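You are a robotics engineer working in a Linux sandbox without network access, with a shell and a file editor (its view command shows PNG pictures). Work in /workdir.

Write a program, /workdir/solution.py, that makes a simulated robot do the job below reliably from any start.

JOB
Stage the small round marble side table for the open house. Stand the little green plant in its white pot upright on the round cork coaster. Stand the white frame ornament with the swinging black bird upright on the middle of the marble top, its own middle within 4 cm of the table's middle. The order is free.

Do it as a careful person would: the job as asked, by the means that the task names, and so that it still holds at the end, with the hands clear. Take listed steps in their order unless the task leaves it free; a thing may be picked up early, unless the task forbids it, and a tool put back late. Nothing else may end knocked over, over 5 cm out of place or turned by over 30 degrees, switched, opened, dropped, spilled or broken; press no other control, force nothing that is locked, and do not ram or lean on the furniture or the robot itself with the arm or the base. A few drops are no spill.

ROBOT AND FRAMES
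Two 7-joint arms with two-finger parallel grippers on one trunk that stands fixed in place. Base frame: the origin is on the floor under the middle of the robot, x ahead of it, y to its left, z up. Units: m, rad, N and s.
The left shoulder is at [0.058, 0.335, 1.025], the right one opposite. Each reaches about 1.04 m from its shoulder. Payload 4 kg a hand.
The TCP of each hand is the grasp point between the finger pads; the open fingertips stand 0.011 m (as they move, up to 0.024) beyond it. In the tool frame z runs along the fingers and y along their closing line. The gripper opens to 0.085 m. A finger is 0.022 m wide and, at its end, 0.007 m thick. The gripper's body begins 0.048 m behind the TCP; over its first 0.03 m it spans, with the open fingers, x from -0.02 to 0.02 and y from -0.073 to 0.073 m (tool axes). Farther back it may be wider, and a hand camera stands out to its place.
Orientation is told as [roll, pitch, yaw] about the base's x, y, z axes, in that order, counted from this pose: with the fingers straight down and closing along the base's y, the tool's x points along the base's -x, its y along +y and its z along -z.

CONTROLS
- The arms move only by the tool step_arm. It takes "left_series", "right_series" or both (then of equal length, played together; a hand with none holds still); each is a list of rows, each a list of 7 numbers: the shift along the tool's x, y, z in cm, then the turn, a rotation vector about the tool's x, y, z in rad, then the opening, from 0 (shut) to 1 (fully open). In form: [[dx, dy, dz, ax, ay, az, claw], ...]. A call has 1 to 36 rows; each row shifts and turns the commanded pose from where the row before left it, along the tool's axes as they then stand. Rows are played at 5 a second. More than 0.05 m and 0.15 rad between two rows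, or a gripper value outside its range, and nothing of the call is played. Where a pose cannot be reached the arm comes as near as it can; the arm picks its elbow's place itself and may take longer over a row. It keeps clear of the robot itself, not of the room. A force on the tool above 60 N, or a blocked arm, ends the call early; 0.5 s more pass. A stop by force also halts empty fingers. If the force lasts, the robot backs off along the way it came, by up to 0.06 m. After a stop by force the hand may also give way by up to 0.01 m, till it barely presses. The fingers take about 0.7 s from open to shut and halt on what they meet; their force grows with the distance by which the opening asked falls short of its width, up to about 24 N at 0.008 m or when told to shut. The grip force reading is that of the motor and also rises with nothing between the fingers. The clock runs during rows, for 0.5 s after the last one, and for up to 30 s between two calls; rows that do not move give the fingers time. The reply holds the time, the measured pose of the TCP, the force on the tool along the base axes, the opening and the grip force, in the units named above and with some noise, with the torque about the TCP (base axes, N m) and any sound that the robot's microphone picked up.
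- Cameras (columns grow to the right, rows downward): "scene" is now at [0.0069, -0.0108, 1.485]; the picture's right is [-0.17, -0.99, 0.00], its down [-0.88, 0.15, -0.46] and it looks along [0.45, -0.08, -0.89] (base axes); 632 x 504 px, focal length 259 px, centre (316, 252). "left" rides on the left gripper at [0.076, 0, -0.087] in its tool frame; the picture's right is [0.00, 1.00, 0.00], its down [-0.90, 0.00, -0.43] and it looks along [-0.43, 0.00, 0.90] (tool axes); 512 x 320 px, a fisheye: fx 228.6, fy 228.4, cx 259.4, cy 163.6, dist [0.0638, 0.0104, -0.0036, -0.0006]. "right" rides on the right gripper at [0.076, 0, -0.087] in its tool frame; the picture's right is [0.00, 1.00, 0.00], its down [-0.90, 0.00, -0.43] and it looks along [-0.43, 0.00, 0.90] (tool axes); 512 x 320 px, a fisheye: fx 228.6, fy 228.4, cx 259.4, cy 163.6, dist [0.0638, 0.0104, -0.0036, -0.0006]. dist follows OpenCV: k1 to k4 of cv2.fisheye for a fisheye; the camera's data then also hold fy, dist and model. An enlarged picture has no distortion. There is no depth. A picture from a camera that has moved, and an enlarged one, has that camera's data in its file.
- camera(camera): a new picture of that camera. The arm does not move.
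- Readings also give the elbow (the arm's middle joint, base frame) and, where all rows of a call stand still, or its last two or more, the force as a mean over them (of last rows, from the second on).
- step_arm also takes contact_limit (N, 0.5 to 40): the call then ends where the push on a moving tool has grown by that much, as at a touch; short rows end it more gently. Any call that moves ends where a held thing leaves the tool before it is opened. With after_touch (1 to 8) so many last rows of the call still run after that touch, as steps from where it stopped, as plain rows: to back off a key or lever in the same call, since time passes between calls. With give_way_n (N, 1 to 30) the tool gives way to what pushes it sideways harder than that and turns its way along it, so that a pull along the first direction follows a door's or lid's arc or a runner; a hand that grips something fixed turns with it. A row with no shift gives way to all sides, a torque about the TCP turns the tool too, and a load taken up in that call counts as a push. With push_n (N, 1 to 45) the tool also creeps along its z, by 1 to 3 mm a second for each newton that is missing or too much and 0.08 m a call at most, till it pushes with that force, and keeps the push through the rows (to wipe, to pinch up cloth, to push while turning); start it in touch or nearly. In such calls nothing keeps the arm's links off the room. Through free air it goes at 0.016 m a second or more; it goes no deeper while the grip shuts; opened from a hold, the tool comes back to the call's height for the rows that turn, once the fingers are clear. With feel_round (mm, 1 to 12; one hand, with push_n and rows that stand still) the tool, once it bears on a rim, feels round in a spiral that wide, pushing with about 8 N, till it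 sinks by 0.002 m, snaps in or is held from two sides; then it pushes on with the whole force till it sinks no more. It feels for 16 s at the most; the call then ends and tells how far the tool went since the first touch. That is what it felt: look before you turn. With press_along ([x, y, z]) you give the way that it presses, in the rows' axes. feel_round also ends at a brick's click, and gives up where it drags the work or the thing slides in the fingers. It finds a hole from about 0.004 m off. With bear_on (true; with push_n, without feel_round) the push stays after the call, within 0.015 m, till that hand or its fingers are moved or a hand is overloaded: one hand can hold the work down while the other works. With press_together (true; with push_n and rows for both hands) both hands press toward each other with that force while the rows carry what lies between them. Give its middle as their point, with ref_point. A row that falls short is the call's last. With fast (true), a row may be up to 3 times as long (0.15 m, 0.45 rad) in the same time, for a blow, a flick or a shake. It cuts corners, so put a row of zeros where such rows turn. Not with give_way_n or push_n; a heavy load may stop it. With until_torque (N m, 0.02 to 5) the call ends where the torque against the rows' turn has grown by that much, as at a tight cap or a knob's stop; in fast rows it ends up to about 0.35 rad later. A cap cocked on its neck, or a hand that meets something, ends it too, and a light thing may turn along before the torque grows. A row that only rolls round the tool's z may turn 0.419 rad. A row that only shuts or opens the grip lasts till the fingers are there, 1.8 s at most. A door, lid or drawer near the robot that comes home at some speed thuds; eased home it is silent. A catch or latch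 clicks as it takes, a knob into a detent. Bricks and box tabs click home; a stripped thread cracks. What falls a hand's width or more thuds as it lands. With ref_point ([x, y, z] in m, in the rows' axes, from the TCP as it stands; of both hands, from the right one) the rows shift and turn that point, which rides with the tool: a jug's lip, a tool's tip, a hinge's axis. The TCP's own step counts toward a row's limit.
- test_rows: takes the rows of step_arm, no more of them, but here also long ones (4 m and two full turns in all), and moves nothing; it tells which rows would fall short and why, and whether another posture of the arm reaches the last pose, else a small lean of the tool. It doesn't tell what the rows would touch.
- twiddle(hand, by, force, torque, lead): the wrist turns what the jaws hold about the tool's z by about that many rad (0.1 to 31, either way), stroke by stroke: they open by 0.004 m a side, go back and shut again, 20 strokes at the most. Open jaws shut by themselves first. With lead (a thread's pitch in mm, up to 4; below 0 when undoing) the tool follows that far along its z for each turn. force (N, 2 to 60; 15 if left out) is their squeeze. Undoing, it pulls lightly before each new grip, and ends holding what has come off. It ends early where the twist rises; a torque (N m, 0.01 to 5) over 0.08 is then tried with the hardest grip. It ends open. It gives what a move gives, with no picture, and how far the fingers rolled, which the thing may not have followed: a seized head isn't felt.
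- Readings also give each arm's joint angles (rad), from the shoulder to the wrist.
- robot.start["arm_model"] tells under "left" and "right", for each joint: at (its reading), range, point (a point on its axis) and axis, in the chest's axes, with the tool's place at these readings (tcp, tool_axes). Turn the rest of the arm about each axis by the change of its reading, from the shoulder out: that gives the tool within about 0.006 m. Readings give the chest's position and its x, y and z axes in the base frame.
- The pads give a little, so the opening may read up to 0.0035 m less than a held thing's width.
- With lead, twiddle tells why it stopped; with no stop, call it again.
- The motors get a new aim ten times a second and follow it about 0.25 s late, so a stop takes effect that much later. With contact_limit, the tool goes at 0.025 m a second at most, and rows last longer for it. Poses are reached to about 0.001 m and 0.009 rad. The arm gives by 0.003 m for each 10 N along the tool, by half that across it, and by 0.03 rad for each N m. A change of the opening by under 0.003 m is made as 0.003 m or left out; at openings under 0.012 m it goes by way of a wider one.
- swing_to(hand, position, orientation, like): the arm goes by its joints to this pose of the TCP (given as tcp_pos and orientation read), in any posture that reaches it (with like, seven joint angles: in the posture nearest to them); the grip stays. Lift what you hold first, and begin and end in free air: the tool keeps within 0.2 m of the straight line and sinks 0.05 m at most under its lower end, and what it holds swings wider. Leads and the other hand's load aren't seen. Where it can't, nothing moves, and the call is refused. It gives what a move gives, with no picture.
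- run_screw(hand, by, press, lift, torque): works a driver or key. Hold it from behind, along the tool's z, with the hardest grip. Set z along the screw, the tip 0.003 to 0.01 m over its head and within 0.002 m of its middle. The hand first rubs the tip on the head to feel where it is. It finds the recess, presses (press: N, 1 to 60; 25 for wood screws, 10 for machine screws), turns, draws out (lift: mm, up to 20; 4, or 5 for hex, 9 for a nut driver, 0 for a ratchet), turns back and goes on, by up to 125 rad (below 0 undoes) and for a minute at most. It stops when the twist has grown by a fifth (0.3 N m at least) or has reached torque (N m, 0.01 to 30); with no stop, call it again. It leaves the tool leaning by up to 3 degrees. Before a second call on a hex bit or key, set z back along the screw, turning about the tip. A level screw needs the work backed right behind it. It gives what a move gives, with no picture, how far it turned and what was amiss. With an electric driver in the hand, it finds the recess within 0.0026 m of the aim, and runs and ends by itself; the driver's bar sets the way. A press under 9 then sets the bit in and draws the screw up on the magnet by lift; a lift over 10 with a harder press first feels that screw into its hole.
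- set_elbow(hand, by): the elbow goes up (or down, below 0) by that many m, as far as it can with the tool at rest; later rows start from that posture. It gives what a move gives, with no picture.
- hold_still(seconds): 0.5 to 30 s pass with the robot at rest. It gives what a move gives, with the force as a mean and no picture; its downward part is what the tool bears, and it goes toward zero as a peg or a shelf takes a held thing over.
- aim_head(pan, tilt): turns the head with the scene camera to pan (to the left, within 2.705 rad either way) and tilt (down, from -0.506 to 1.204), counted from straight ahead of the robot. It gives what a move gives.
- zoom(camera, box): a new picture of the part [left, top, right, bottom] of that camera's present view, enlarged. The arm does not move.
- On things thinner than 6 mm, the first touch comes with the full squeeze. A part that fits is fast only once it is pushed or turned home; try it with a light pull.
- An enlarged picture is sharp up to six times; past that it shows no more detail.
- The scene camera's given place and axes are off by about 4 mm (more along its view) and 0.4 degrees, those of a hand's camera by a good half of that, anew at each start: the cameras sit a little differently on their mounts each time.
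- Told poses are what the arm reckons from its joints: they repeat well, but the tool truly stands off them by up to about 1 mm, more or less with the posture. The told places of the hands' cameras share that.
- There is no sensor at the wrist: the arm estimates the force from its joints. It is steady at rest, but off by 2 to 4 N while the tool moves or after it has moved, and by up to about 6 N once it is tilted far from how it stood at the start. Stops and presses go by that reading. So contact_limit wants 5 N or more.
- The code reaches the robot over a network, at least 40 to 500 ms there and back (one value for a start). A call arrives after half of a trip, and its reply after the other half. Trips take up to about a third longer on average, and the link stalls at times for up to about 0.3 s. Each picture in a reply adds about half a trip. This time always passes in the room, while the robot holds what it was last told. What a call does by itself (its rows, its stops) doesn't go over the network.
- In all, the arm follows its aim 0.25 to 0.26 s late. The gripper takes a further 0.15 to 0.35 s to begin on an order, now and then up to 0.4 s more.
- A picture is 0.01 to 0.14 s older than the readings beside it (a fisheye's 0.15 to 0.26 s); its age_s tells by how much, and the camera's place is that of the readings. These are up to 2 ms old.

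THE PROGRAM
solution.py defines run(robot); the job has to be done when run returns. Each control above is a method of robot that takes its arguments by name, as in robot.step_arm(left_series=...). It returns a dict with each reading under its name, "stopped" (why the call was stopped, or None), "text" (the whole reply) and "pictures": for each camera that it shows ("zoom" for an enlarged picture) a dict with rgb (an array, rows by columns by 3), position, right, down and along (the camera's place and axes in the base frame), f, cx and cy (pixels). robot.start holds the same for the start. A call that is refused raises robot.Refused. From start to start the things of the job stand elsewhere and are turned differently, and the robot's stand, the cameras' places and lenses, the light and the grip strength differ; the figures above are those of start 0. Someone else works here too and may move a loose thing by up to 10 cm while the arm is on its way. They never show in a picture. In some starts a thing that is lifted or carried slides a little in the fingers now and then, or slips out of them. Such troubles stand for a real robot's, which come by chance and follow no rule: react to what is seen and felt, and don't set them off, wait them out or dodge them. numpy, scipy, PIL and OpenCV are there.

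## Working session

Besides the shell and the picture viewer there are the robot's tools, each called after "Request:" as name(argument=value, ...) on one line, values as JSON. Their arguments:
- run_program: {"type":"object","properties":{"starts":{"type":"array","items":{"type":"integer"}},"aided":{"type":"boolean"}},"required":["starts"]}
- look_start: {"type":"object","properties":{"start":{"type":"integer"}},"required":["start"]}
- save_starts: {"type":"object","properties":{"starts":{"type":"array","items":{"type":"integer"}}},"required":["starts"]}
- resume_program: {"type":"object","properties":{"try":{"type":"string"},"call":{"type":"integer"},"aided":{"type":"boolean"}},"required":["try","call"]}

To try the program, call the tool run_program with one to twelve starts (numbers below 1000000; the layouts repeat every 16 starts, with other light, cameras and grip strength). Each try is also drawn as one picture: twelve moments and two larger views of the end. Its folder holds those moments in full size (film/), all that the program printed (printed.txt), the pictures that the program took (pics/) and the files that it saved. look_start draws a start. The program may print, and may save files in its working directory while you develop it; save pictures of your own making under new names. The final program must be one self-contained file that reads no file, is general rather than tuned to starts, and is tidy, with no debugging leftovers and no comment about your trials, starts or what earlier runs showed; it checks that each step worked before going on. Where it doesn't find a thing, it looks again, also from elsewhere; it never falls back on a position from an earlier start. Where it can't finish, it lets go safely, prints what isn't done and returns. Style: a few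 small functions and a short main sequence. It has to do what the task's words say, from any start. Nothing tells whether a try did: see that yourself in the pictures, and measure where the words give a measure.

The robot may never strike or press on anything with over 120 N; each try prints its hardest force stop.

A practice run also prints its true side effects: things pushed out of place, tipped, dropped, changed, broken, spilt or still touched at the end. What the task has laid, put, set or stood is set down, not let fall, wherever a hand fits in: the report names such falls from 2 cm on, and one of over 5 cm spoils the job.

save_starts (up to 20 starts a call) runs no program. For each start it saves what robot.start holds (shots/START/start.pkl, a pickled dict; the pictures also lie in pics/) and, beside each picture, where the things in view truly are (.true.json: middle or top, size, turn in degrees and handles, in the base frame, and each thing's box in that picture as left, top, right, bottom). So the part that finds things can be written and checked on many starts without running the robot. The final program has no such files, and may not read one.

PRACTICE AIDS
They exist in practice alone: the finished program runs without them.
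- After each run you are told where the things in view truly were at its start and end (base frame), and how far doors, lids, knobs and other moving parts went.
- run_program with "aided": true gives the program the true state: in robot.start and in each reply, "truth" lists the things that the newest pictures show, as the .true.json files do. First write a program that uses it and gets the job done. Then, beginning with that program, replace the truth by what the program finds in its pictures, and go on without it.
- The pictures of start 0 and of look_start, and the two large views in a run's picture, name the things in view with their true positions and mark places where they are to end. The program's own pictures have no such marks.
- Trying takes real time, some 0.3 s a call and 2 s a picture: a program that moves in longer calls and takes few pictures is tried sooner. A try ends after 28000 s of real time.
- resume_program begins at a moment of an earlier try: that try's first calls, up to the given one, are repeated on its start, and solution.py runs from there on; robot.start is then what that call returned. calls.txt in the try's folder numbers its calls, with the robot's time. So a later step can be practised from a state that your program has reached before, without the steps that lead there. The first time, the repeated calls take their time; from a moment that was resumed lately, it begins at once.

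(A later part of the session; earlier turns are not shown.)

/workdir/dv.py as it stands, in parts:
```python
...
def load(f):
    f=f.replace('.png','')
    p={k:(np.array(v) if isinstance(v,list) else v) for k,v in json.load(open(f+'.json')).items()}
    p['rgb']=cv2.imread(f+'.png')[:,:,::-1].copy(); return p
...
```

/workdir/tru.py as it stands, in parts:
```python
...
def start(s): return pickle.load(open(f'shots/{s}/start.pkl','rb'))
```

```bash
cd /workdir; ls; ls runs; cat src/a_head.py src/c_plan.py
```

```text
dv.py
kin.py
lib.py
m.png
mont.py
pics
runs
shots
solution.py
src
start0
tab.py
tplan.py
tru.py
002_start1
003_start0
004_start0
005_start0
006_start0
007_start11
007_start2
007_start3
007_start5
007_start6
007_start7
008_start2
010_start3
010_start7
011_start0
011_start14
011_start3
011_start4
"""Stage the marble side table: the plant onto the coaster, the ornament onto the middle.

The pot is wider than the jaws, so both hands cradle it between their half-open fingers.
The ornament is taken by its top bar.  Both are carried just above the marble.
A place on the table is an array (x, y, angle) in the base frame.
"""
import cv2
import numpy as np
from scipy.spatial.transform import Rotation

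# The things, in m.
TOP, TABLE_R, TABLE_THICK = 0.53, 0.21, 0.02
COASTER_R, COASTER_H = 0.05, 0.006
POT_FOOT_R, POT_R, POT_H, CROWN_R, CROWN_H = 0.0445, 0.047, 0.102, 0.068, 0.125
BAR_H, BAR_R, POST = 0.251, 0.006, 0.075
BASE = np.array([0.085, 0.032])
MIDDLE_LIMIT = 0.04
# The armchair's armrest next to the table, as a sloping rod counted from the marble's middle.
ARMREST, ARMREST_R = np.array([[-0.13, -0.347, -0.008], [0.3, -0.165, 0.13]]), 0.068

# The robot.
HANDS = {"left": 1, "right": -1}
UP = np.array([0.0, 0.0, 1.0])
FINGERS_DOWN = np.diag([-1.0, 1.0, -1.0])
WRIST, REACH = 0.31, 0.735
SIDE_POSTURE = [-0.5, 1.2, -0.6, 1.8, 0.8, -0.8, 1.6]
TOP_POSTURE = [-0.2, 0.8, -0.7, 1.4, 0.55, 1.1, -0.7]
HAND_BALLS = np.array(  # x, y, z in the tool frame, radius
    [[0, y * s, z, r] for s in (1, -1) for y, z, r in
     [(0.037, 0.005, 0.015), (0.046, -0.03, 0.02), (0.05, -0.062, 0.024)]]
    + [[0, 0, -z, 0.046] for z in (0.11, 0.16, 0.21, 0.26, WRIST)]
    + [[0.076, 0, -0.095, 0.03], [0.055, 0, -0.17, 0.045]])

# The holds.
SPREAD, PITCH = np.radians(65), np.radians(32)
CRADLE_CLAW, CRADLE_R, CRADLE_H, CRADLE_FORCE = 0.7, 0.0575, 0.064, 14
STAND_OFF = 0.05
LIFT = 0.016


class Trouble(Exception):
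    """A step did not work; the hands are to let go and the job is to be looked at anew."""


# ---------------------------------------------------------------- geometry

def unit(v):
    return v / np.linalg.norm(v, axis=-1, keepdims=True)


def heading(angle):
    return np.stack([np.cos(angle), np.sin(angle), np.zeros_like(angle)], -1)


def on_table(place, height=0.0):
    return np.asarray(place)[..., :3] * [1, 1, 0] + (TOP + height) * UP


def apart(a, b):
    return np.linalg.norm(a[..., :2] - b[..., :2], axis=-1)


def turned(place, points):
    """Points (m, 3) of a thing's own frame, for the thing standing at places (..., 3)."""
    angle = place[..., 2, None]
    return (on_table(place)[..., None, :] + points[:, :1] * heading(angle)
            + points[:, 1:2] * heading(angle + np.pi / 2) + points[:, 2:3] * UP)


def tool_axes(z, x):
    z = unit(z)
    x = unit(x - z * (x @ z))
    return np.column_stack([x, np.cross(z, x), z])


def pose_at(place, grip):
    """The tool's pose for a grip that is given in the frame of the thing at that place."""
    position, axes = grip
    return turned(place, position[None])[0], Rotation.from_rotvec(place[2] * UP).as_matrix() @ axes


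def grid(*axes):
    return np.stack(np.meshgrid(*axes, indexing="ij"), -1).reshape(-1, len(axes))


# ---------------------------------------------------------------- planning

def cradle_grip(hand, back=0.0, rise=0.0):
    """One hand's pose on the pot; the place's angle is the direction midway between the hands."""
    way = heading(-HANDS[hand] * SPREAD)
    axes = tool_axes(way * np.cos(PITCH) - UP * np.sin(PITCH), UP)
    return -(CRADLE_R + back) * way + (CRADLE_H + rise) * UP, axes


def bar_grip(hand, ornament, lean):
    """The pose on the top bar, leaning away from the shoulder, with the camera on the far side."""
    dx, dy, _ = on_table(ornament) - shoulder(hand)
    away = heading(np.arctan2(dy, dx) - ornament[2])
    z = away * np.sin(lean) - UP * np.cos(lean)
    return BAR_H * UP, tool_axes(z, np.array([np.copysign(1.0, away[0]), 0, 0]))


def shoulder(hand):
    return np.array([0.058, 0.335 * HANDS[hand], 1.025])


def hand_balls(places, grip):
    return turned(places, grip[0] + HAND_BALLS[:, :3] @ grip[1].T)


def frame_distance(points, ornament):
    """Distance of points from the upright sheet that the ornament's frame spans."""
    d = points - on_table(ornament)
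    along = np.abs((d * heading(ornament[..., 2])).sum(-1))
    across = (d * heading(ornament[..., 2] + np.pi / 2)).sum(-1)
    return np.sqrt(np.maximum(along - POST, 0) ** 2 + across ** 2 + np.maximum(d[..., 2] - BAR_H, 0) ** 2)


def reach_room(places, hand, grip):
    """How far the wrist is from the end of the arm's reach and from the robot's own trunk."""
    wrist = turned(places, (grip[0] - WRIST * grip[1][:, 2])[None])[..., 0, :]
    return np.minimum(REACH - 0.012 - np.linalg.norm(wrist - shoulder(hand), axis=-1), wrist[..., 0] - 0.19)


def armrest_distance(points, table):
    front, back = on_table(table) + ARMREST
    part = np.clip((points - front) @ (back - front) / np.sum((back - front) ** 2), 0, 1)
    return np.linalg.norm(points - front - part[..., None] * (back - front), axis=-1) - ARMREST_R


def cradle_room(places, table, ornament, back=0.0):
    """The least clearance of the two hands round a pot at these places."""
    rooms = []
    for hand in HANDS:
        grip = cradle_grip(hand, back)
        balls = hand_balls(places, grip)
        room = np.minimum(frame_distance(balls, ornament) - 0.015, armrest_distance(balls, table))
        rooms += [(room - HAND_BALLS[:, 3]).min(-1), reach_room(places, hand, grip)]
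    return np.minimum.reduce(rooms)


def plant_gap(plant, ornament):
    """Clearance between the ornament and the plant or its coaster."""
    return frame_distance(on_table(plant), ornament) - BASE[1] - COASTER_R


def base_room(places, table):
    """How far the corners of the ornament's base lie inside the table's rim."""
    corners = turned(places, grid([-1, 1], [-1, 1], [0]) * [*BASE, 0])
    return TABLE_R - apart(corners, table).max(-1)


def strain(room):
    return 30 * np.maximum(1 - room / 0.03, 0) ** 2


def best_path(starts, start_cost, vias, goals, goal_cost, room_of):
    """The cheapest two-leg path, as its cost and its three corners; tight places cost more."""
    def legs(ends):
        span = vias[:, None] - ends
        places = ends + np.linspace(0, 1, 9)[:, None, None, None] * span
        return np.linalg.norm(span * [1, 1, 0.1], axis=-1) * (1 + strain(room_of(places)).mean(0))

    first, second = start_cost + legs(starts), goal_cost + legs(goals)
    total = first.min(1) + second.min(1)
    via = total.argmin()
    return total[via], np.array([starts[first[via].argmin()], vias[via], goals[second[via].argmin()]])


def along_path(path, step):
    """Places along a path, about that far apart, both ends included."""
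    places = [path[:1]]
    for a, b in zip(path, path[1:]):
        n = int(np.ceil(np.linalg.norm((b - a) * [1, 1, 0.1]) / step))
        places.append(np.linspace(a, b, n + 1)[1:])
    return np.concatenate(places)


def table_places(table, radius, step, angles):
    span = np.arange(-radius, radius + step / 2, step)
    places = grid(table[0] + span, table[1] + span, angles)
    return places[apart(places, table) <= radius + 1e-6]


def plan_plant(things, ornament):
    """The pot's way onto the coaster, and whether it passes clear of an ornament at that place."""
    table, plant, coaster = things["table"], things["plant"], things["coaster"]
    angles = np.radians(np.arange(-40, 31, 7))
    starts, goals = (grid(p[:1], p[1:2], angles) for p in (plant, coaster))
    slack = min(plant_gap(plant, ornament), plant_gap(coaster, ornament), 0)

    def room(places):
        return np.minimum(cradle_room(places, table, ornament), plant_gap(places, ornament) - slack)

    def end_room(places):
        return np.minimum(room(places), cradle_room(places, table, ornament, STAND_OFF))

    def end_cost(places):
        return 0.1 * strain(end_room(places)) + 0.1 * np.abs(places[:, 2] + 0.15)

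    vias = np.concatenate([table_places(table, 0.15, 0.03, angles[::2]), (starts + goals) / 2])
    _, path = best_path(starts, end_cost(starts), vias, goals, end_cost(goals), room)
    least = min(room(along_path(path, 0.01)).min(), end_room(path[[0, -1]]).min())
    return path, least > -0.002 and plant_gap(coaster, ornament) > -0.002


def plan_ornament(things, goals, goal_cost):
    """The hand, its grip and the path that bring the ornament to the best of these goals."""
    table, start = things["table"], things["ornament"]
    hand = min(HANDS, key=lambda h: apart(shoulder(h), start))
    vias = table_places(table, 0.15, 0.03, start[2] + np.radians(np.arange(-90, 91, 30)))
    plans = []
    for lean in np.radians([0, 15, 30, 45]):
        grip = bar_grip(hand, start, lean)

        def room(places):
            return np.minimum.reduce([plant_gap(things["plant"], places), plant_gap(things["coaster"], places),
                                      reach_room(places, hand, grip), base_room(places, table) + 0.03])

        cost = goal_cost + 0.1 * strain(room(goals)) + 0.05 * np.abs(goals[:, 2] - start[2])
        few = np.argsort(cost)[:25]
        total, path = best_path(start[None], 0.1 * strain(room(start)), vias, goals[few], cost[few], room)
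        plans.append((total + 0.15 * lean, path, grip, room(along_path(path, 0.01)) - min(room(start), 0)))
    _, path, grip, rooms = min(plans, key=lambda plan: plan[0])
    if rooms.min() < -0.004:
        raise Trouble("there is no free way for the ornament")
    return hand, grip, path


def middle_goals(things):
    turns = things["ornament"][2] + np.radians(np.arange(-100, 101, 4))
    goals = table_places(things["table"], 0.033, 0.003, turns)
    off = apart(goals, things["table"])
    return goals, 0.1 * strain(MIDDLE_LIMIT - off) + 5 * off


def parking_goals(things):
    """Places for the ornament, the cheaper the better they leave the plant's way free."""
    table = things["table"]
    goals = table_places(table, 0.18, 0.015, things["ornament"][2] + np.radians(np.arange(-90, 91, 15)))
    goals = goals[base_room(goals, table) > 0.008]
    way = along_path(plan_plant(things, table + [9, 0, 0])[0], 0.03)[:, None]
    room = plant_gap(way, goals)
    for back in (0, STAND_OFF):
        room = np.minimum(room, cradle_room(way, table, goals[:, None], back))
    return goals, 0.2 * strain(room.min(0) - 0.01)
```

```bash
cd /workdir; cat src/d_move.py src/e_aided.py; cat lib.py kin.py tru.py dv.py mont.py
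```

```text
# ---------------------------------------------------------------- moving

class Arms:
    """The robot with its newest readings."""

    def __init__(self, robot):
        self.robot, self.now = robot, robot.start
        self.claw = dict.fromkeys(HANDS, 1.0)

    def call(self, control, **arguments):
        try:
            self.now = getattr(self.robot, control)(**arguments)
        except self.robot.Refused as refusal:
            raise Trouble(f"{control} was refused: {refusal}") from None
        return self.now["stopped"]

    def pose(self, hand):
        turn = Rotation.from_euler("xyz", self.now[hand + "_orientation"]).as_matrix()
        return np.array(self.now[hand + "_tcp_pos"]), turn @ FINGERS_DOWN

    def play(self, series, **options):
        """Plays rows of six numbers for each hand; tells why they were stopped, if they were."""
        for i in range(0, len(next(iter(series.values()))), 36):
            rows = {hand + "_series": [[*map(float, row), self.claw[hand]] for row in rows[i:i + 36]]
                    for hand, rows in series.items()}
            stopped = self.call("step_arm", **rows, **options)
            if stopped:
                return stopped
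        return None

    def go(self, targets, step=0.03, **options):
        """Moves hands straight to poses, and checks that they came there."""
        ends = {hand: (self.pose(hand), target) for hand, target in targets.items()}
        n = 1 + int(max(max(np.linalg.norm(q - p) / step, Rotation.from_matrix(a.T @ b).magnitude() / 0.12)
                        for (p, a), (q, b) in ends.values()))
        series = {}
        for hand, ((p, a), (q, b)) in ends.items():
            turn = Rotation.from_matrix(a.T @ b).as_rotvec() / n
            series[hand] = [[*100 * (q - p) @ a @ Rotation.from_rotvec(i * turn).as_matrix() / n, *turn]
                            for i in range(n)]
        stopped = self.play(series, **options)
        for hand, (position, axes) in targets.items():
            p, a = self.pose(hand)
            if np.linalg.norm(p - position) > 0.008 or Rotation.from_matrix(a.T @ axes).magnitude() > 0.06:
                raise Trouble(f"the {hand} hand did not reach its place ({stopped or 'out of reach'})")

    def swing(self, hand, pose, like):
        angles = Rotation.from_matrix(pose[1] @ FINGERS_DOWN).as_euler("xyz")
        self.call("swing_to", hand=hand, position=pose[0].tolist(), orientation=angles.tolist(), like=like)

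    def set_claws(self, hands, claw):
        self.claw.update(dict.fromkeys(hands, claw))
        self.play({hand: np.zeros((3, 6)) for hand in hands})

    def carry(self, hands, steps, **options):
        """Moves what the hands hold by steps (dx, dy, dz, turn about the upright)."""
        series = {}
        for hand in hands:
            axes, series[hand] = self.pose(hand)[1], []
            for *shift, turn in steps:
                series[hand].append([*100 * np.array(shift) @ axes, *turn * UP @ axes])
                axes = Rotation.from_rotvec(turn * UP).as_matrix() @ axes
        return self.play(series, **options)


import pickle, time
LAST={}; LOG=[]
def truth(arms):
    t=arms.now.get('truth') or []
    for x in (t['things'] if isinstance(t,dict) else t):
        n=x['name']
        if n=='marble side table': LAST['table']=np.array([*(x.get('top') or x['centre'])[:2],0])
        if n=='coaster': LAST['coaster']=np.array([*(x.get('top') or x['centre'])[:2],0])
        if n=='potted succulent':
            a=np.radians(x['yaw']); LAST['plant']=np.array([*x['centre'][:2],0])+.002*heading(a)-.0043*heading(a+np.pi/2); LAST['pt']=x
        if n=='swing ornament': LAST['ornament']=np.array([*x['centre'][:2],np.radians(x['yaw'])]); LAST['ot']=x
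    return dict(LAST)
def project(view, points):
    d = points - view["position"]
    x, y, z = d @ view["right"], d @ view["down"], d @ view["along"]
    if view.get("model") == "fisheye":
        r = np.hypot(x, y) + 1e-9
        t = np.arctan2(r, z)
        scale = t * np.polyval([*view["dist"][::-1], 1], t * t) / r
    else:
        scale = 1 / np.maximum(z, 1e-6)
    return np.stack([view["cx"] + view["f"] * x * scale, view["cy"] + view.get("fy", view["f"]) * y * scale], -1)
def look(arms,tag,cams=('scene','left','right')):
    views={}
    for c in cams:
        if c=='scene':
            u,v=project(LAST['sv'],on_table(LAST['table'],.08)); w=LAST['sv']['f']*.3
            r=arms.robot.zoom(camera='scene',box=[int(u-w*1.25),int(v-w),int(u+w*1.25),int(v+w)]); views[c]=r['pictures']['zoom']
        else:
            r=arms.robot.camera(camera=c); views[c]=r['pictures'][c]
    arms.call('hold_still',seconds=.5)
    t=truth(arms)
    LOG.append(dict(tag=tag,views=views,truth={k:v for k,v in t.items() if k!='sv'},poses={h:arms.pose(h) for h in HANDS}))
    return t
def show(arms,tag):
    t=truth(arms); r=arms.now; p,o=t['pt'],t['ot']
    l,rr=arms.pose('left')[0],arms.pose('right')[0]; s=unit((l-rr)*[1,1,0]); q=(t['plant']-(l+rr)/2)*[1,1,0]
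    print(f"{tag:8s} t={r['time_s']:5.1f} fl={r['left_contact_force']} fr={r['right_contact_force']} w={r['left_gripper_width']:.4f},{r['right_gripper_width']:.4f} F={r['left_grasp_force']:.0f},{r['right_grasp_force']:.0f} hz={l[2]:.3f},{rr[2]:.3f}",
          f"gap={np.linalg.norm(l-rr):.4f} ahead={q@np.cross(s,UP):.4f} side={q@s:.4f} P={p['centre']} {p['tilt']} {p['yaw']} | O={o['centre']} {o['tilt']} {o['yaw']} C={t['coaster'][:2]}",(r['stopped'] or '')[:90])
def lookout(hand,table):
    way=heading(-HANDS[hand]*np.radians(62))
    return on_table(table,.33)-.25*way, tool_axes(way*np.cos(.5)-UP*np.sin(.5),UP)
def steps_of(places):
    d=np.diff(places,axis=0); return np.column_stack([d[:,:2],np.zeros(len(d)),d[:,2]])
def rise(h,n): return np.tile([0,0,h/n,0],(n,1))
def do_plant(arms):
    for k in range(4):
        t=look(arms,'survey'); path,ok=plan_plant(t,t['ornament']); print('plan',ok,path.round(3).tolist())
        if not ok: return False
        arms.claw.update(left=CRADLE_CLAW,right=CRADLE_CLAW)
        arms.go({h:pose_at(path[0],cradle_grip(h,STAND_OFF,.24)) for h in HANDS}); show(arms,'above')
        t=look(arms,'above')
        if apart(t['plant'],path[0])<.01:
            arms.go({h:pose_at(path[0],cradle_grip(h,STAND_OFF)) for h in HANDS},step=.02); show(arms,'down')
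            t=look(arms,'standoff')
            if apart(t['plant'],path[0])<.015: break
        print('MOVED')
        arms.go({h:(arms.pose(h)[0]*[1,1,0]+.85*UP,arms.pose(h)[1]) for h in HANDS})
        arms.go({h:lookout(h,t['table']) for h in HANDS})
    path[0,:2]=t['plant'][:2]
    arms.go({h:pose_at(path[0],cradle_grip(h,.003)) for h in HANDS},step=.008); show(arms,'in')
    def carry(steps,tag):
        p,a=arms.pose('right'); pot=p+CRADLE_R*unit(a[:,2]*[1,1,0])
        s=arms.carry(HANDS,steps,push_n=CRADLE_FORCE,press_together=True,ref_point=((pot-p)@a).tolist()); show(arms,tag)
    carry(rise(0,5),'press'); look(arms,'pressed',('left','right'))
    carry(rise(LIFT,4),'up'); look(arms,'lifted')
    st=steps_of(along_path(path,.01)); n=len(st)//2
    carry(st[:n],'carry'); look(arms,'carry')
    carry(st[n:],'carry'); look(arms,'over',('left','right'))
    carry(rise(COASTER_H-LIFT-.001,5),'set')
    arms.set_claws(HANDS,.85); show(arms,'open')
    arms.go({h:(arms.pose(h)[0]-STAND_OFF*unit(arms.pose(h)[1][:,2]*[1,1,0]),arms.pose(h)[1]) for h in HANDS},step=.01); show(arms,'off')
    t=look(arms,'placed'); print('PLANT ERR',(t['plant']-t['coaster']).round(4))
    arms.go({h:(arms.pose(h)[0]*[1,1,0]+.85*UP,arms.pose(h)[1]) for h in HANDS})
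    arms.go({h:lookout(h,t['table']) for h in HANDS}); show(arms,'lookout')
    return True
def do_orn(arms,goals_of):
    t=look(arms,'survey'); hand,grip,path=plan_ornament(t,*goals_of(t)); print('oplan',hand,grip[1][:,2].round(2),path.round(3).tolist())
    arms.set_claws([hand],1.0)
    def at(place,up): p,a=pose_at(place,grip); return p-up*a[:,2],a
    p,a=arms.pose(hand); arms.go({hand:(p*[1,1,0]+.95*UP,a)})
    p,a=at(path[0],.06); arms.swing(hand,(p+.09*UP,a),TOP_POSTURE); print(arms.now[hand+'_joint angles'])
    for k in range(3):
        arms.go({hand:at(path[0],.06)}); show(arms,'hover')
        t=look(arms,'hover')
        if apart(t['ornament'],path[0])<.005: break
        print('MOVED'); hand,grip,path=plan_ornament(t,*goals_of(t))
    arms.go({hand:at(path[0],0)},step=.01); show(arms,'at')
    arms.set_claws([hand],0.); show(arms,'shut')
    arms.carry([hand],rise(LIFT,4)); show(arms,'up'); look(arms,'olifted')
    st=steps_of(along_path(path,.008)); n=len(st)//2
    if n: arms.carry([hand],st[:n]); show(arms,'carry')
    arms.carry([hand],st[n:]); show(arms,'carry'); print(arms.now[hand+'_joint angles']); look(arms,'oover')
    arms.carry([hand],rise(-LIFT-.002,10),contact_limit=6); show(arms,'set')
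    arms.set_claws([hand],.6); show(arms,'open')
    p,a=arms.pose(hand); arms.go({hand:(p-.06*a[:,2],a)},step=.015); arms.go({hand:(p-.06*a[:,2]+.1*UP,a)})
    p,a=lookout(hand,t['table']); arms.swing(hand,(p+.09*UP,a),SIDE_POSTURE); arms.go({hand:(p,a)})
    t=look(arms,'final'); show(arms,'end'); print('ORN ERR',apart(t['ornament'],path[-1]).round(4),apart(t['ornament'],t['table']).round(4))
def run(robot):
    arms=Arms(robot); t=truth(arms); show(arms,'start')
    try:
        arms.go({h:(arms.pose(h)[0]*[1,1,0]+.97*UP,arms.pose(h)[1]) for h in HANDS})
        for h in HANDS:
            p,a=lookout(h,t['table']); arms.swing(h,(p+.09*UP,a),SIDE_POSTURE)
        arms.go({h:lookout(h,t['table']) for h in HANDS})
        arms.call('aim_head',pan=float(np.arctan2(t['table'][1],t['table'][0])),tilt=float(np.arctan2(.9,t['table'][0])))
        LAST['sv']=robot.camera(camera='scene')['pictures']['scene']
        if not do_plant(arms):
            do_orn(arms,parking_goals); do_plant(arms)
        do_orn(arms,middle_goals)
    except Trouble as e:
        print('TROUBLE',e); show(arms,'trouble')
    pickle.dump(LOG,open('log.pkl','wb'))
import numpy as np, cv2, pickle
from scipy.spatial.transform import Rotation as Rot
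R0=np.diag([-1.,1,-1])
def rot_of(rpy): return Rot.from_euler('xyz',rpy).as_matrix()@R0
def rpy_of(R): return Rot.from_matrix(R@R0).as_euler('xyz')
def pose(r,h): return np.array(r[h+'_tcp_pos']),rot_of(r[h+'_orientation'])
def rows_to(p,R,p1,R1,claw,step=0.04,turn=0.13):
    rv=Rot.from_matrix(R.T@R1).as_rotvec()
    n=max(1,int(np.ceil(max(np.linalg.norm(p1-p)/step,np.linalg.norm(rv)/turn))))
    rows=[]
    for i in range(n):
        Ri=R@Rot.from_rotvec(rv*i/n).as_matrix()
        rows.append([*map(float,100*Ri.T@(p1-p)/n),*map(float,rv/n),claw])
    return rows
def frame(z,x):
    z=np.array(z,float);z/=np.linalg.norm(z);x=np.array(x,float);x=x-z*(x@z);x/=np.linalg.norm(x)
    return np.column_stack([x,np.cross(z,x),z])
def parse(things):
    o={}
    for t in things:
        n=t['name']
        if n=='marble side table' and 'top' in t: o['table']=np.array(t['top'])
        if n=='coaster' and 'top' in t: o['coaster']=np.array(t['top'])
        if n=='potted succulent': o['plant']=np.array(t['centre']); o['plant_t']=t
        if n=='swing ornament': o['orn']=np.array(t['centre']); o['orn_t']=t
    return o
def proj(p,X):
    d=np.asarray(X)-p['position']; x,y,z=d@p['right'],d@p['down'],d@p['along']
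    if p.get('model')=='fisheye':
        r=np.hypot(x,y); th=np.arctan2(r,z); k=p['dist']; td=th*(1+k[0]*th**2+k[1]*th**4+k[2]*th**6+k[3]*th**8)
        return np.stack([p['cx']+p['f']*td*x/r,p['cy']+p['fy']*td*y/r],-1)
    return np.stack([p['cx']+p['f']*x/z,p['cy']+p['f']*y/z],-1)
import numpy as np, pickle
from lib import *
M=pickle.load(open('/workdir/shots/0/start.pkl','rb'))['arm_model']; CH=np.array([0,0,1.0249])
def fk(h,q):
    m=M[h]; R=np.eye(3); t=np.zeros(3); P=[];A=[]
    for i in range(7):
        a=np.array(m['axis'][i]); p=np.array(m['point'][i])
        P.append(R@p+t+CH); A.append(R@a)
        Q=Rot.from_rotvec(a/np.linalg.norm(a)*(q[i]-m['at'][i])).as_matrix()
        t=t+R@(p-Q@p); R=R@Q
    return R@m['tcp']+t+CH,R@np.array(m['tool_axes']).T,np.array(P),np.array(A)
def ik(h,p,R,q0,it=60):
    q=np.array(q0,float)
    for _ in range(it):
        x,Q,P,A=fk(h,q); e=np.r_[p-x,.3*Rot.from_matrix(R@Q.T).as_rotvec()]
        if np.linalg.norm(e)<1e-4: break
        J=np.vstack([np.cross(A,x-P).T,.3*A.T]); d=J.T@np.linalg.solve(J@J.T+1e-4*np.eye(6),e)
        q+=d*min(1,.4/np.abs(d).max())
    return q,np.linalg.norm(e)
if __name__=='__main__':
    np.set_printoptions(precision=2,suppress=True,linewidth=200)
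    from dv import load
    p=load('start0/pics/000_scene')
    for u,v in [(125,355),(465,300),(500,395),(118,473)]:
        d=p['along']+p['right']*(u-p['cx'])/p['f']+p['down']*(v-p['cy'])/p['f']; print(p['position']+d*(.74-p['position'][2])/d[2])
    for h,azs in [('left',[-95,-75,-50]),('right',[30,50,75])]:
      for c in [(.42,-.15),(.48,.12),(.73,.05),(.72,.25)]:
        for az in azs:
            a,e=np.radians([az,30]); d=np.array([np.cos(a)*np.cos(e),np.sin(a)*np.cos(e),-np.sin(e)])
            R=frame(d,[0,0,1]); p=np.array([*c,.6])-.05*np.array([np.cos(a),np.sin(a),0])
            q0=np.array(M[h]['at']); q0[:4]=[-.5,.9,-.6,1.7]; q0[4:]=[0,1,2]
            q,err=ik(h,p,R,q0); q=(q+np.pi)%(2*np.pi)-np.pi
            q2=q.copy(); q2[4]+=np.pi; q2[5]*=-1; q2[6]+=np.pi; q2=(q2+np.pi)%(2*np.pi)-np.pi
            print(h,c,az,q,q2[4:],'%.3f'%err,fk(h,q)[2][3])
import json,pickle,numpy as np
def parse(things):
    o={}
    for t in things:
        n=t['name']
        if n=='marble side table' and 'top' in t: o['table']=np.array(t['top'])
        if n=='coaster' and 'top' in t: o['coaster']=np.array(t['top'])
        if n=='potted succulent': o['plant']=np.array(t['centre']); o['plant_t']=t
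        if n=='swing ornament': o['orn']=np.array(t['centre']); o['orn_t']=t
    return o
def truth(s):
    return parse(json.load(open(f'shots/{s}/pics/000_scene.true.json'))['things'])
def start(s): return pickle.load(open(f'shots/{s}/start.pkl','rb'))
import json,numpy as np,cv2
from lib import *
def load(f):
    f=f.replace('.png','')
    p={k:(np.array(v) if isinstance(v,list) else v) for k,v in json.load(open(f+'.json')).items()}
    p['rgb']=cv2.imread(f+'.png')[:,:,::-1].copy(); return p
def circ(c,r,n=120):
    a=np.linspace(0,2*np.pi,n); return np.array(c)+r*np.stack([np.cos(a),np.sin(a),0*a],1)
def draw(im,p,X,col,s=1):
    uv=(proj(p,X)+.5)*s-.5
    cv2.polylines(im,[np.round(uv*16).astype(np.int32)],False,col,1,cv2.LINE_AA,4)
def big(p,s): return cv2.resize(p['rgb'][:,:,::-1],None,fx=s,fy=s,interpolation=cv2.INTER_CUBIC)
import sys,glob
from PIL import Image
fs=[f for a in sys.argv[2:] for f in sorted(glob.glob(a))]; n=int(sys.argv[1])
ims=[Image.open(f) for f in fs]; w=max(i.size[0] for i in ims); rows=[ims[i:i+n] for i in range(0,len(ims),n)]
hs=[max(i.size[1] for i in r) for r in rows]
W=Image.new('RGB',(w*n,sum(hs)))
for j,r in enumerate(rows):
    for i,im in enumerate(r): W.paste(im,(i*w,sum(hs[:j])))
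W.save('m.png'); print(fs)
```

View /workdir/start0/pics/000_scene.png

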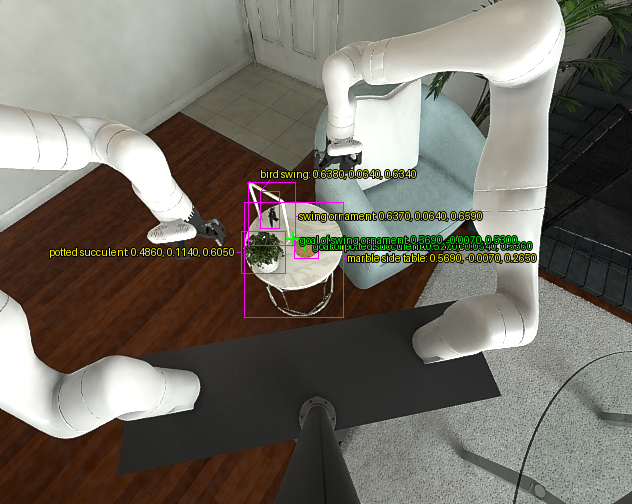

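```bash
cd /workdir; for d in runs/011_*; do echo == $d; cat $d/printed.txt | cut -c1-330; ls $d $d/pics; done; python -c "
import pickle
M=pickle.load(open('shots/0/start.pkl','rb'))['arm_model']
import pprint; pprint.pprint(M)"
```

```text
== runs/011_start0
start    t=  0.0 fl=[0.0, 0.0, 0.0] fr=[0.0, 0.0, 0.0] w=0.0851,0.0851 F=0,0 hz=0.885,0.863 gap=0.4599 ahead=0.0232 side=0.0788 P=[0.486, 0.114, 0.605] 0 -45.0 | O=[0.637, 0.064, 0.659] 0 46.0 C=[ 0.527 -0.054] 
plan True [[0.484, 0.11, -0.209], [0.449, -0.067, -0.209], [0.527, -0.054, -0.087]]
TROUBLE the left hand did not reach its place (out of reach)
trouble  t= 23.1 fl=[2.5, -2.3, -1.8] fr=[0.4, -0.7, 1.3] w=0.0593,0.0593 F=0,0 hz=0.846,0.846 gap=0.3107 ahead=0.0342 side=0.0535 P=[0.486, 0.114, 0.605] 0 -45.0 | O=[0.637, 0.064, 0.659] 0 46.0 C=[ 0.527 -0.054] 
runs/011_start0:
calls.txt
film
film.png
log.pkl
pics
printed.txt
solution.py

runs/011_start0/pics:
000_left.json
000_left.png
000_right.json
000_right.png
000_scene.json
000_scene.png
008_scene.json
008_scene.png
009_zoom.json
009_zoom.png
010_left.json
010_left.png
011_right.json
011_right.png
== runs/011_start14
start    t=  0.0 fl=[0.0, 0.0, 0.0] fr=[0.0, 0.0, 0.0] w=0.0852,0.0852 F=0,0 hz=0.890,0.815 gap=0.4846 ahead=-0.0278 side=0.1180 P=[0.534, 0.093, 0.605] 0 42.0 | O=[0.632, -0.078, 0.659] 0 48.0 C=[ 0.425 -0.118] 
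TROUBLE swing_to was refused: it found no way there; nothing moved
trouble  t=  8.9 fl=[-0.4, 0.9, -0.5] fr=[-0.1, 1.8, 0.1] w=0.0852,0.0852 F=0,0 hz=0.950,0.970 gap=0.5184 ahead=0.1279 side=0.0758 P=[0.534, 0.093, 0.605] 0 42.0 | O=[0.632, -0.078, 0.659] 0 48.0 C=[ 0.425 -0.118] 
runs/011_start14:
calls.txt
film
film.png
log.pkl
pics
printed.txt
solution.py

runs/011_start14/pics:
000_left.json
000_left.png
000_right.json
000_right.png
000_scene.json
000_scene.png
== runs/011_start3
start    t=  0.0 fl=[0.0, 0.0, 0.0] fr=[0.0, 0.0, 0.0] w=0.0851,0.0851 F=0,0 hz=0.808,0.880 gap=0.5373 ahead=0.1120 side=0.1220 P=[0.718, 0.231, 0.605] 0 155.0 | O=[0.878, 0.138, 0.659] 0 36.0 C=[0.659 0.061] 
plan True [[0.718, 0.236, -0.209], [0.689, 0.148, -0.209], [0.659, 0.061, -0.209]]
above    t= 27.6 fl=[1.0, -0.9, 0.5] fr=[-2.3, 1.8, -0.5] w=0.0593,0.0593 F=0,0 hz=0.834,0.834 gap=0.1952 ahead=0.0446 side=-0.0007 P=[0.718, 0.231, 0.605] 0 155.0 | O=[0.878, 0.138, 0.659] 0 36.0 C=[0.659 0.061] 
down     t= 32.7 fl=[0.2, 0.0, 1.9] fr=[-2.7, 1.9, 0.4] w=0.0593,0.0593 F=0,0 hz=0.594,0.595 gap=0.1960 ahead=0.0459 side=0.0013 P=[0.718, 0.231, 0.605] 0 155.0 | O=[0.878, 0.138, 0.659] 0 36.0 C=[0.659 0.061] 
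TROUBLE the left hand did not reach its place (out of reach)
trouble  t= 36.8 fl=[2.7, 10.6, 0.1] fr=[-4.9, -11.3, 3.2] w=0.0612,0.0612 F=4,4 hz=0.595,0.594 gap=0.1268 ahead=0.0310 side=0.0120 P=[0.729, 0.244, 0.605] 1 159.0 | O=[0.878, 0.138, 0.659] 0 36.0 C=[0.659 0.061] 
runs/011_start3:
calls.txt
film
film.png
log.pkl
pics
printed.txt
solution.py

runs/011_start3/pics:
000_left.json
000_left.png
000_right.json
000_right.png
000_scene.json
000_scene.png
008_scene.json
008_scene.png
009_zoom.json
009_zoom.png
010_left.json
010_left.png
011_right.json
011_right.png
014_zoom.json
014_zoom.png
015_left.json
015_left.png
017_right.json
017_right.png
020_zoom.json
020_zoom.png
021_left.json
021_left.png
023_right.json
023_right.png
== runs/011_start4
start    t=  0.0 fl=[0.0, 0.0, 0.0] fr=[0.0, 0.0, 0.0] w=0.0852,0.0852 F=0,0 hz=0.798,0.880 gap=0.4790 ahead=0.2094 side=0.0041 P=[0.737, 0.05, 0.605] 0 48.0 | O=[0.805, -0.081, 0.659] 0 -143.0 C=[ 0.636 -0.075] 
plan True [[0.742, 0.049, -0.209], [0.681, -0.003, -0.454], [0.636, -0.075, -0.209]]
above    t= 17.0 fl=[-0.1, -0.8, 0.1] fr=[0.4, 2.6, 2.0] w=0.0592,0.0592 F=0,0 hz=0.834,0.834 gap=0.1943 ahead=0.0453 side=0.0001 P=[0.737, 0.05, 0.605] 0 48.0 | O=[0.805, -0.081, 0.659] 0 -143.0 C=[ 0.636 -0.075] 
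down     t= 21.7 fl=[-0.2, 0.0, -0.1] fr=[-0.1, 2.9, 1.7] w=0.0592,0.0592 F=0,0 hz=0.593,0.594 gap=0.1945 ahead=0.0455 side=-0.0001 P=[0.737, 0.05, 0.605] 0 48.0 | O=[0.805, -0.081, 0.659] 0 -143.0 C=[ 0.636 -0.075] 
in       t= 25.1 fl=[1.0, 0.3, -0.7] fr=[-1.2, 2.7, 0.6] w=0.0597,0.0592 F=0,0 hz=0.594,0.594 gap=0.1102 ahead=0.0347 side=0.0029 P=[0.747, 0.051, 0.605] 0 49.0 | O=[0.805, -0.081, 0.659] 0 -143.0 C=[ 0.636 -0.075] 
press    t= 27.4 fl=[1.0, 11.7, 0.4] fr=[-4.2, -10.3, 2.1] w=0.0576,0.0615 F=2,5 hz=0.595,0.594 gap=0.1021 ahead=0.0348 side=-0.0017 P=[0.752, 0.048, 0.605] 0 51.0 | O=[0.805, -0.081, 0.659] 0 -143.0 C=[ 0.636 -0.075] 
up       t= 29.5 fl=[-1.6, -2.5, 1.7] fr=[-2.2, 1.2, 1.6] w=0.0597,0.0597 F=0,1 hz=0.595,0.594 gap=0.1027 ahead=0.0346 side=-0.0007 P=[0.752, 0.049, 0.605] 0 51.0 | O=[0.805, -0.081, 0.659] 0 -143.0 C=[ 0.636 -0.075] stopped in row 1 (left hand): the held thing left the tool; the commanded pose is now the 
carry    t= 33.8 fl=[6.4, 17.0, 1.0] fr=[-6.4, -15.3, 2.7] w=0.0624,0.0632 F=3,9 hz=0.596,0.594 gap=0.0980 ahead=0.0349 side=0.0002 P=[0.7, 0.0, 0.606] 1 36.0 | O=[0.805, -0.081, 0.659] 0 -143.0 C=[ 0.636 -0.075] 
carry    t= 37.6 fl=[3.1, 17.8, 1.7] fr=[-2.7, -13.5, 2.4] w=0.0580,0.0624 F=5,7 hz=0.596,0.593 gap=0.0988 ahead=0.0350 side=-0.0004 P=[0.659, -0.073, 0.606] 1 50.0 | O=[0.805, -0.081, 0.659] 0 -143.0 C=[ 0.59  -0.132] 
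set      t= 40.5 fl=[0.4, 17.4, 12.6] fr=[-5.7, -12.2, 10.3] w=0.0588,0.0621 F=6,7 hz=0.593,0.587 gap=0.0993 ahead=0.0361 side=0.0010 P=[0.66, -0.072, 0.605] 0 50.0 | O=[0.805, -0.081, 0.659] 0 -143.0 C=[ 0.59  -0.132] 
open     t= 42.6 fl=[2.2, 11.2, 6.1] fr=[-2.8, -7.8, 6.0] w=0.0721,0.0740 F=4,5 hz=0.589,0.584 gap=0.0906 ahead=0.0390 side=-0.0001 P=[0.66, -0.074, 0.605] 0 51.0 | O=[0.805, -0.081, 0.659] 0 -143.0 C=[ 0.59  -0.133] 
TROUBLE the left hand did not reach its place (out of reach)
trouble  t= 44.4 fl=[0.8, -1.0, 0.0] fr=[0.4, 2.0, 0.0] w=0.0728,0.0721 F=0,0 hz=0.585,0.582 gap=0.1608 ahead=0.0587 side=-0.0006 P=[0.652, -0.075, 0.605] 0 53.0 | O=[0.805, -0.081, 0.659] 0 -143.0 C=[ 0.584 -0.137] 
runs/011_start4:
calls.txt
film
film.png
log.pkl
pics
printed.txt
solution.py

runs/011_start4/pics:
000_left.json
000_left.png
000_right.json
000_right.png
000_scene.json
000_scene.png
008_scene.json
008_scene.png
009_zoom.json
009_zoom.png
010_left.json
010_left.png
011_right.json
011_right.png
014_zoom.json
014_zoom.png
015_left.json
015_left.png
016_right.json
016_right.png
020_zoom.json
020_zoom.png
021_left.json
021_left.png
022_right.json
022_right.png
027_left.json
027_left.png
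028_right.json
028_right.png
031_zoom.json
031_zoom.png
032_left.json
032_left.png
033_right.json
033_right.png
037_zoom.json
037_zoom.png
038_left.json
038_left.png
039_right.json
039_right.png
043_left.json
043_left.png
044_right.json
044_right.png
{'left': {'at': [-0.31503,
                 0.44279,
                 -0.78453,
                 2.04308,
                 0.42638,
                 0.82065,
                 2.42287],
          'axis': [[0.0, 0.0, -1.0],
                   [-0.3099, 0.9508, 0.0],
                   [0.4073, 0.1328, 0.9036],
                   [0.3876, 0.8707, -0.3027],
                   [0.5511, -0.4821, -0.6811],
                   [0.6585, 0.7526, 0.0001],
                   [0.0007, -0.0005, -1.0]],
          'point': [[0.06, 0.33, -0.1284],
                    [0.0583, 0.3351, 0.0],
                    [0.1421, 0.3691, 0.1901],
                    [0.2253, 0.3915, 0.3821],
                    [0.3377, 0.2855, 0.2421],
                    [0.3959, 0.2343, 0.1699],
                    [0.3959, 0.234, 0.0025]],
          'range': [[-3.05433, 3.05433],
                    [-2.19911, 2.19911],
                    [-3.05433, 3.05433],
                    [0.03491, 2.53073],
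                    [-3.05433, 3.05433],
                    [-2.04204, 2.04204],
                    [-3.05433, 3.05433]],
          'slides': [False, False, False, False, False, False, False],
          'tcp': [0.396, 0.234, -0.1396],
          'tool_axes': [[-1.0, 0.0001, -0.0007],
                        [0.0001, 1.0, -0.0005],
                        [0.0007, -0.0005, -1.0]]},
 'right': {'at': [-0.07348,
                  0.87546,
                  -0.69167,
                  1.31353,
                  0.56601,
                  1.14895,
                  2.47191],
           'axis': [[0.0, 0.0, 1.0],
                    [0.0734, 0.9973, 0.0],
                    [-0.7657, 0.0563, -0.6407],
                    [-0.3511, 0.798, 0.4898],
                    [-0.716, -0.5659, 0.4088],
                    [-0.6199, 0.7847, 0.0003],
                    [-0.0003, -0.0007, 1.0]],
           'point': [[0.06, -0.33, -0.1284],
                     [0.0596, -0.3354, 0.0],
                     [0.2202, -0.3536, 0.1348],
                     [0.3791, -0.3603, 0.2727],
                     [0.5261, -0.2373, 0.1906],
                     [0.6018, -0.1772, 0.1473],
                     [0.6018, -0.177, -0.0201]],
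           'range': [[-3.05433, 3.05433],
                     [-2.19911, 2.19911],
                     [-3.05433, 3.05433],
                     [0.03491, 2.53073],
                     [-3.05433, 3.05433],
                     [-2.04204, 2.04204],
                     [-3.05433, 3.05433]],
           'slides': [False, False, False, False, False, False, False],
           'tcp': [0.6018, -0.1769, -0.1622],
           'tool_axes': [[-1.0, 0.0011, -0.0003],
                         [0.0011, 1.0, 0.0007],
                         [0.0003, 0.0007, -1.0]]}}
```

```bash
cd /workdir; python mont.py 3 'runs/011_start4/pics/009_zoom.png' 'runs/011_start4/pics/01[01]_*.png' 'runs/011_start4/pics/01[456]_*.png' 'runs/011_start4/pics/02[012]_*.png'; cat runs/011_start0/calls.txt | cut -c1-250
```

```text
['runs/011_start4/pics/009_zoom.png', 'runs/011_start4/pics/010_left.png', 'runs/011_start4/pics/011_right.png', 'runs/011_start4/pics/014_zoom.png', 'runs/011_start4/pics/015_left.png', 'runs/011_start4/pics/016_right.png', 'runs/011_start4/pics/020_zoom.png', 'runs/011_start4/pics/021_left.png', 'runs/011_start4/pics/022_right.png']
1 1.6 s step_arm
2 7.3 s swing_to
3 13.5 s swing_to
4 15.0 s step_arm
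5 16.2 s aim_head
6 16.4 s camera
7 16.7 s zoom
8 17.0 s camera
9 17.2 s camera
10 18.5 s hold_still
11 23.1 s step_arm
```

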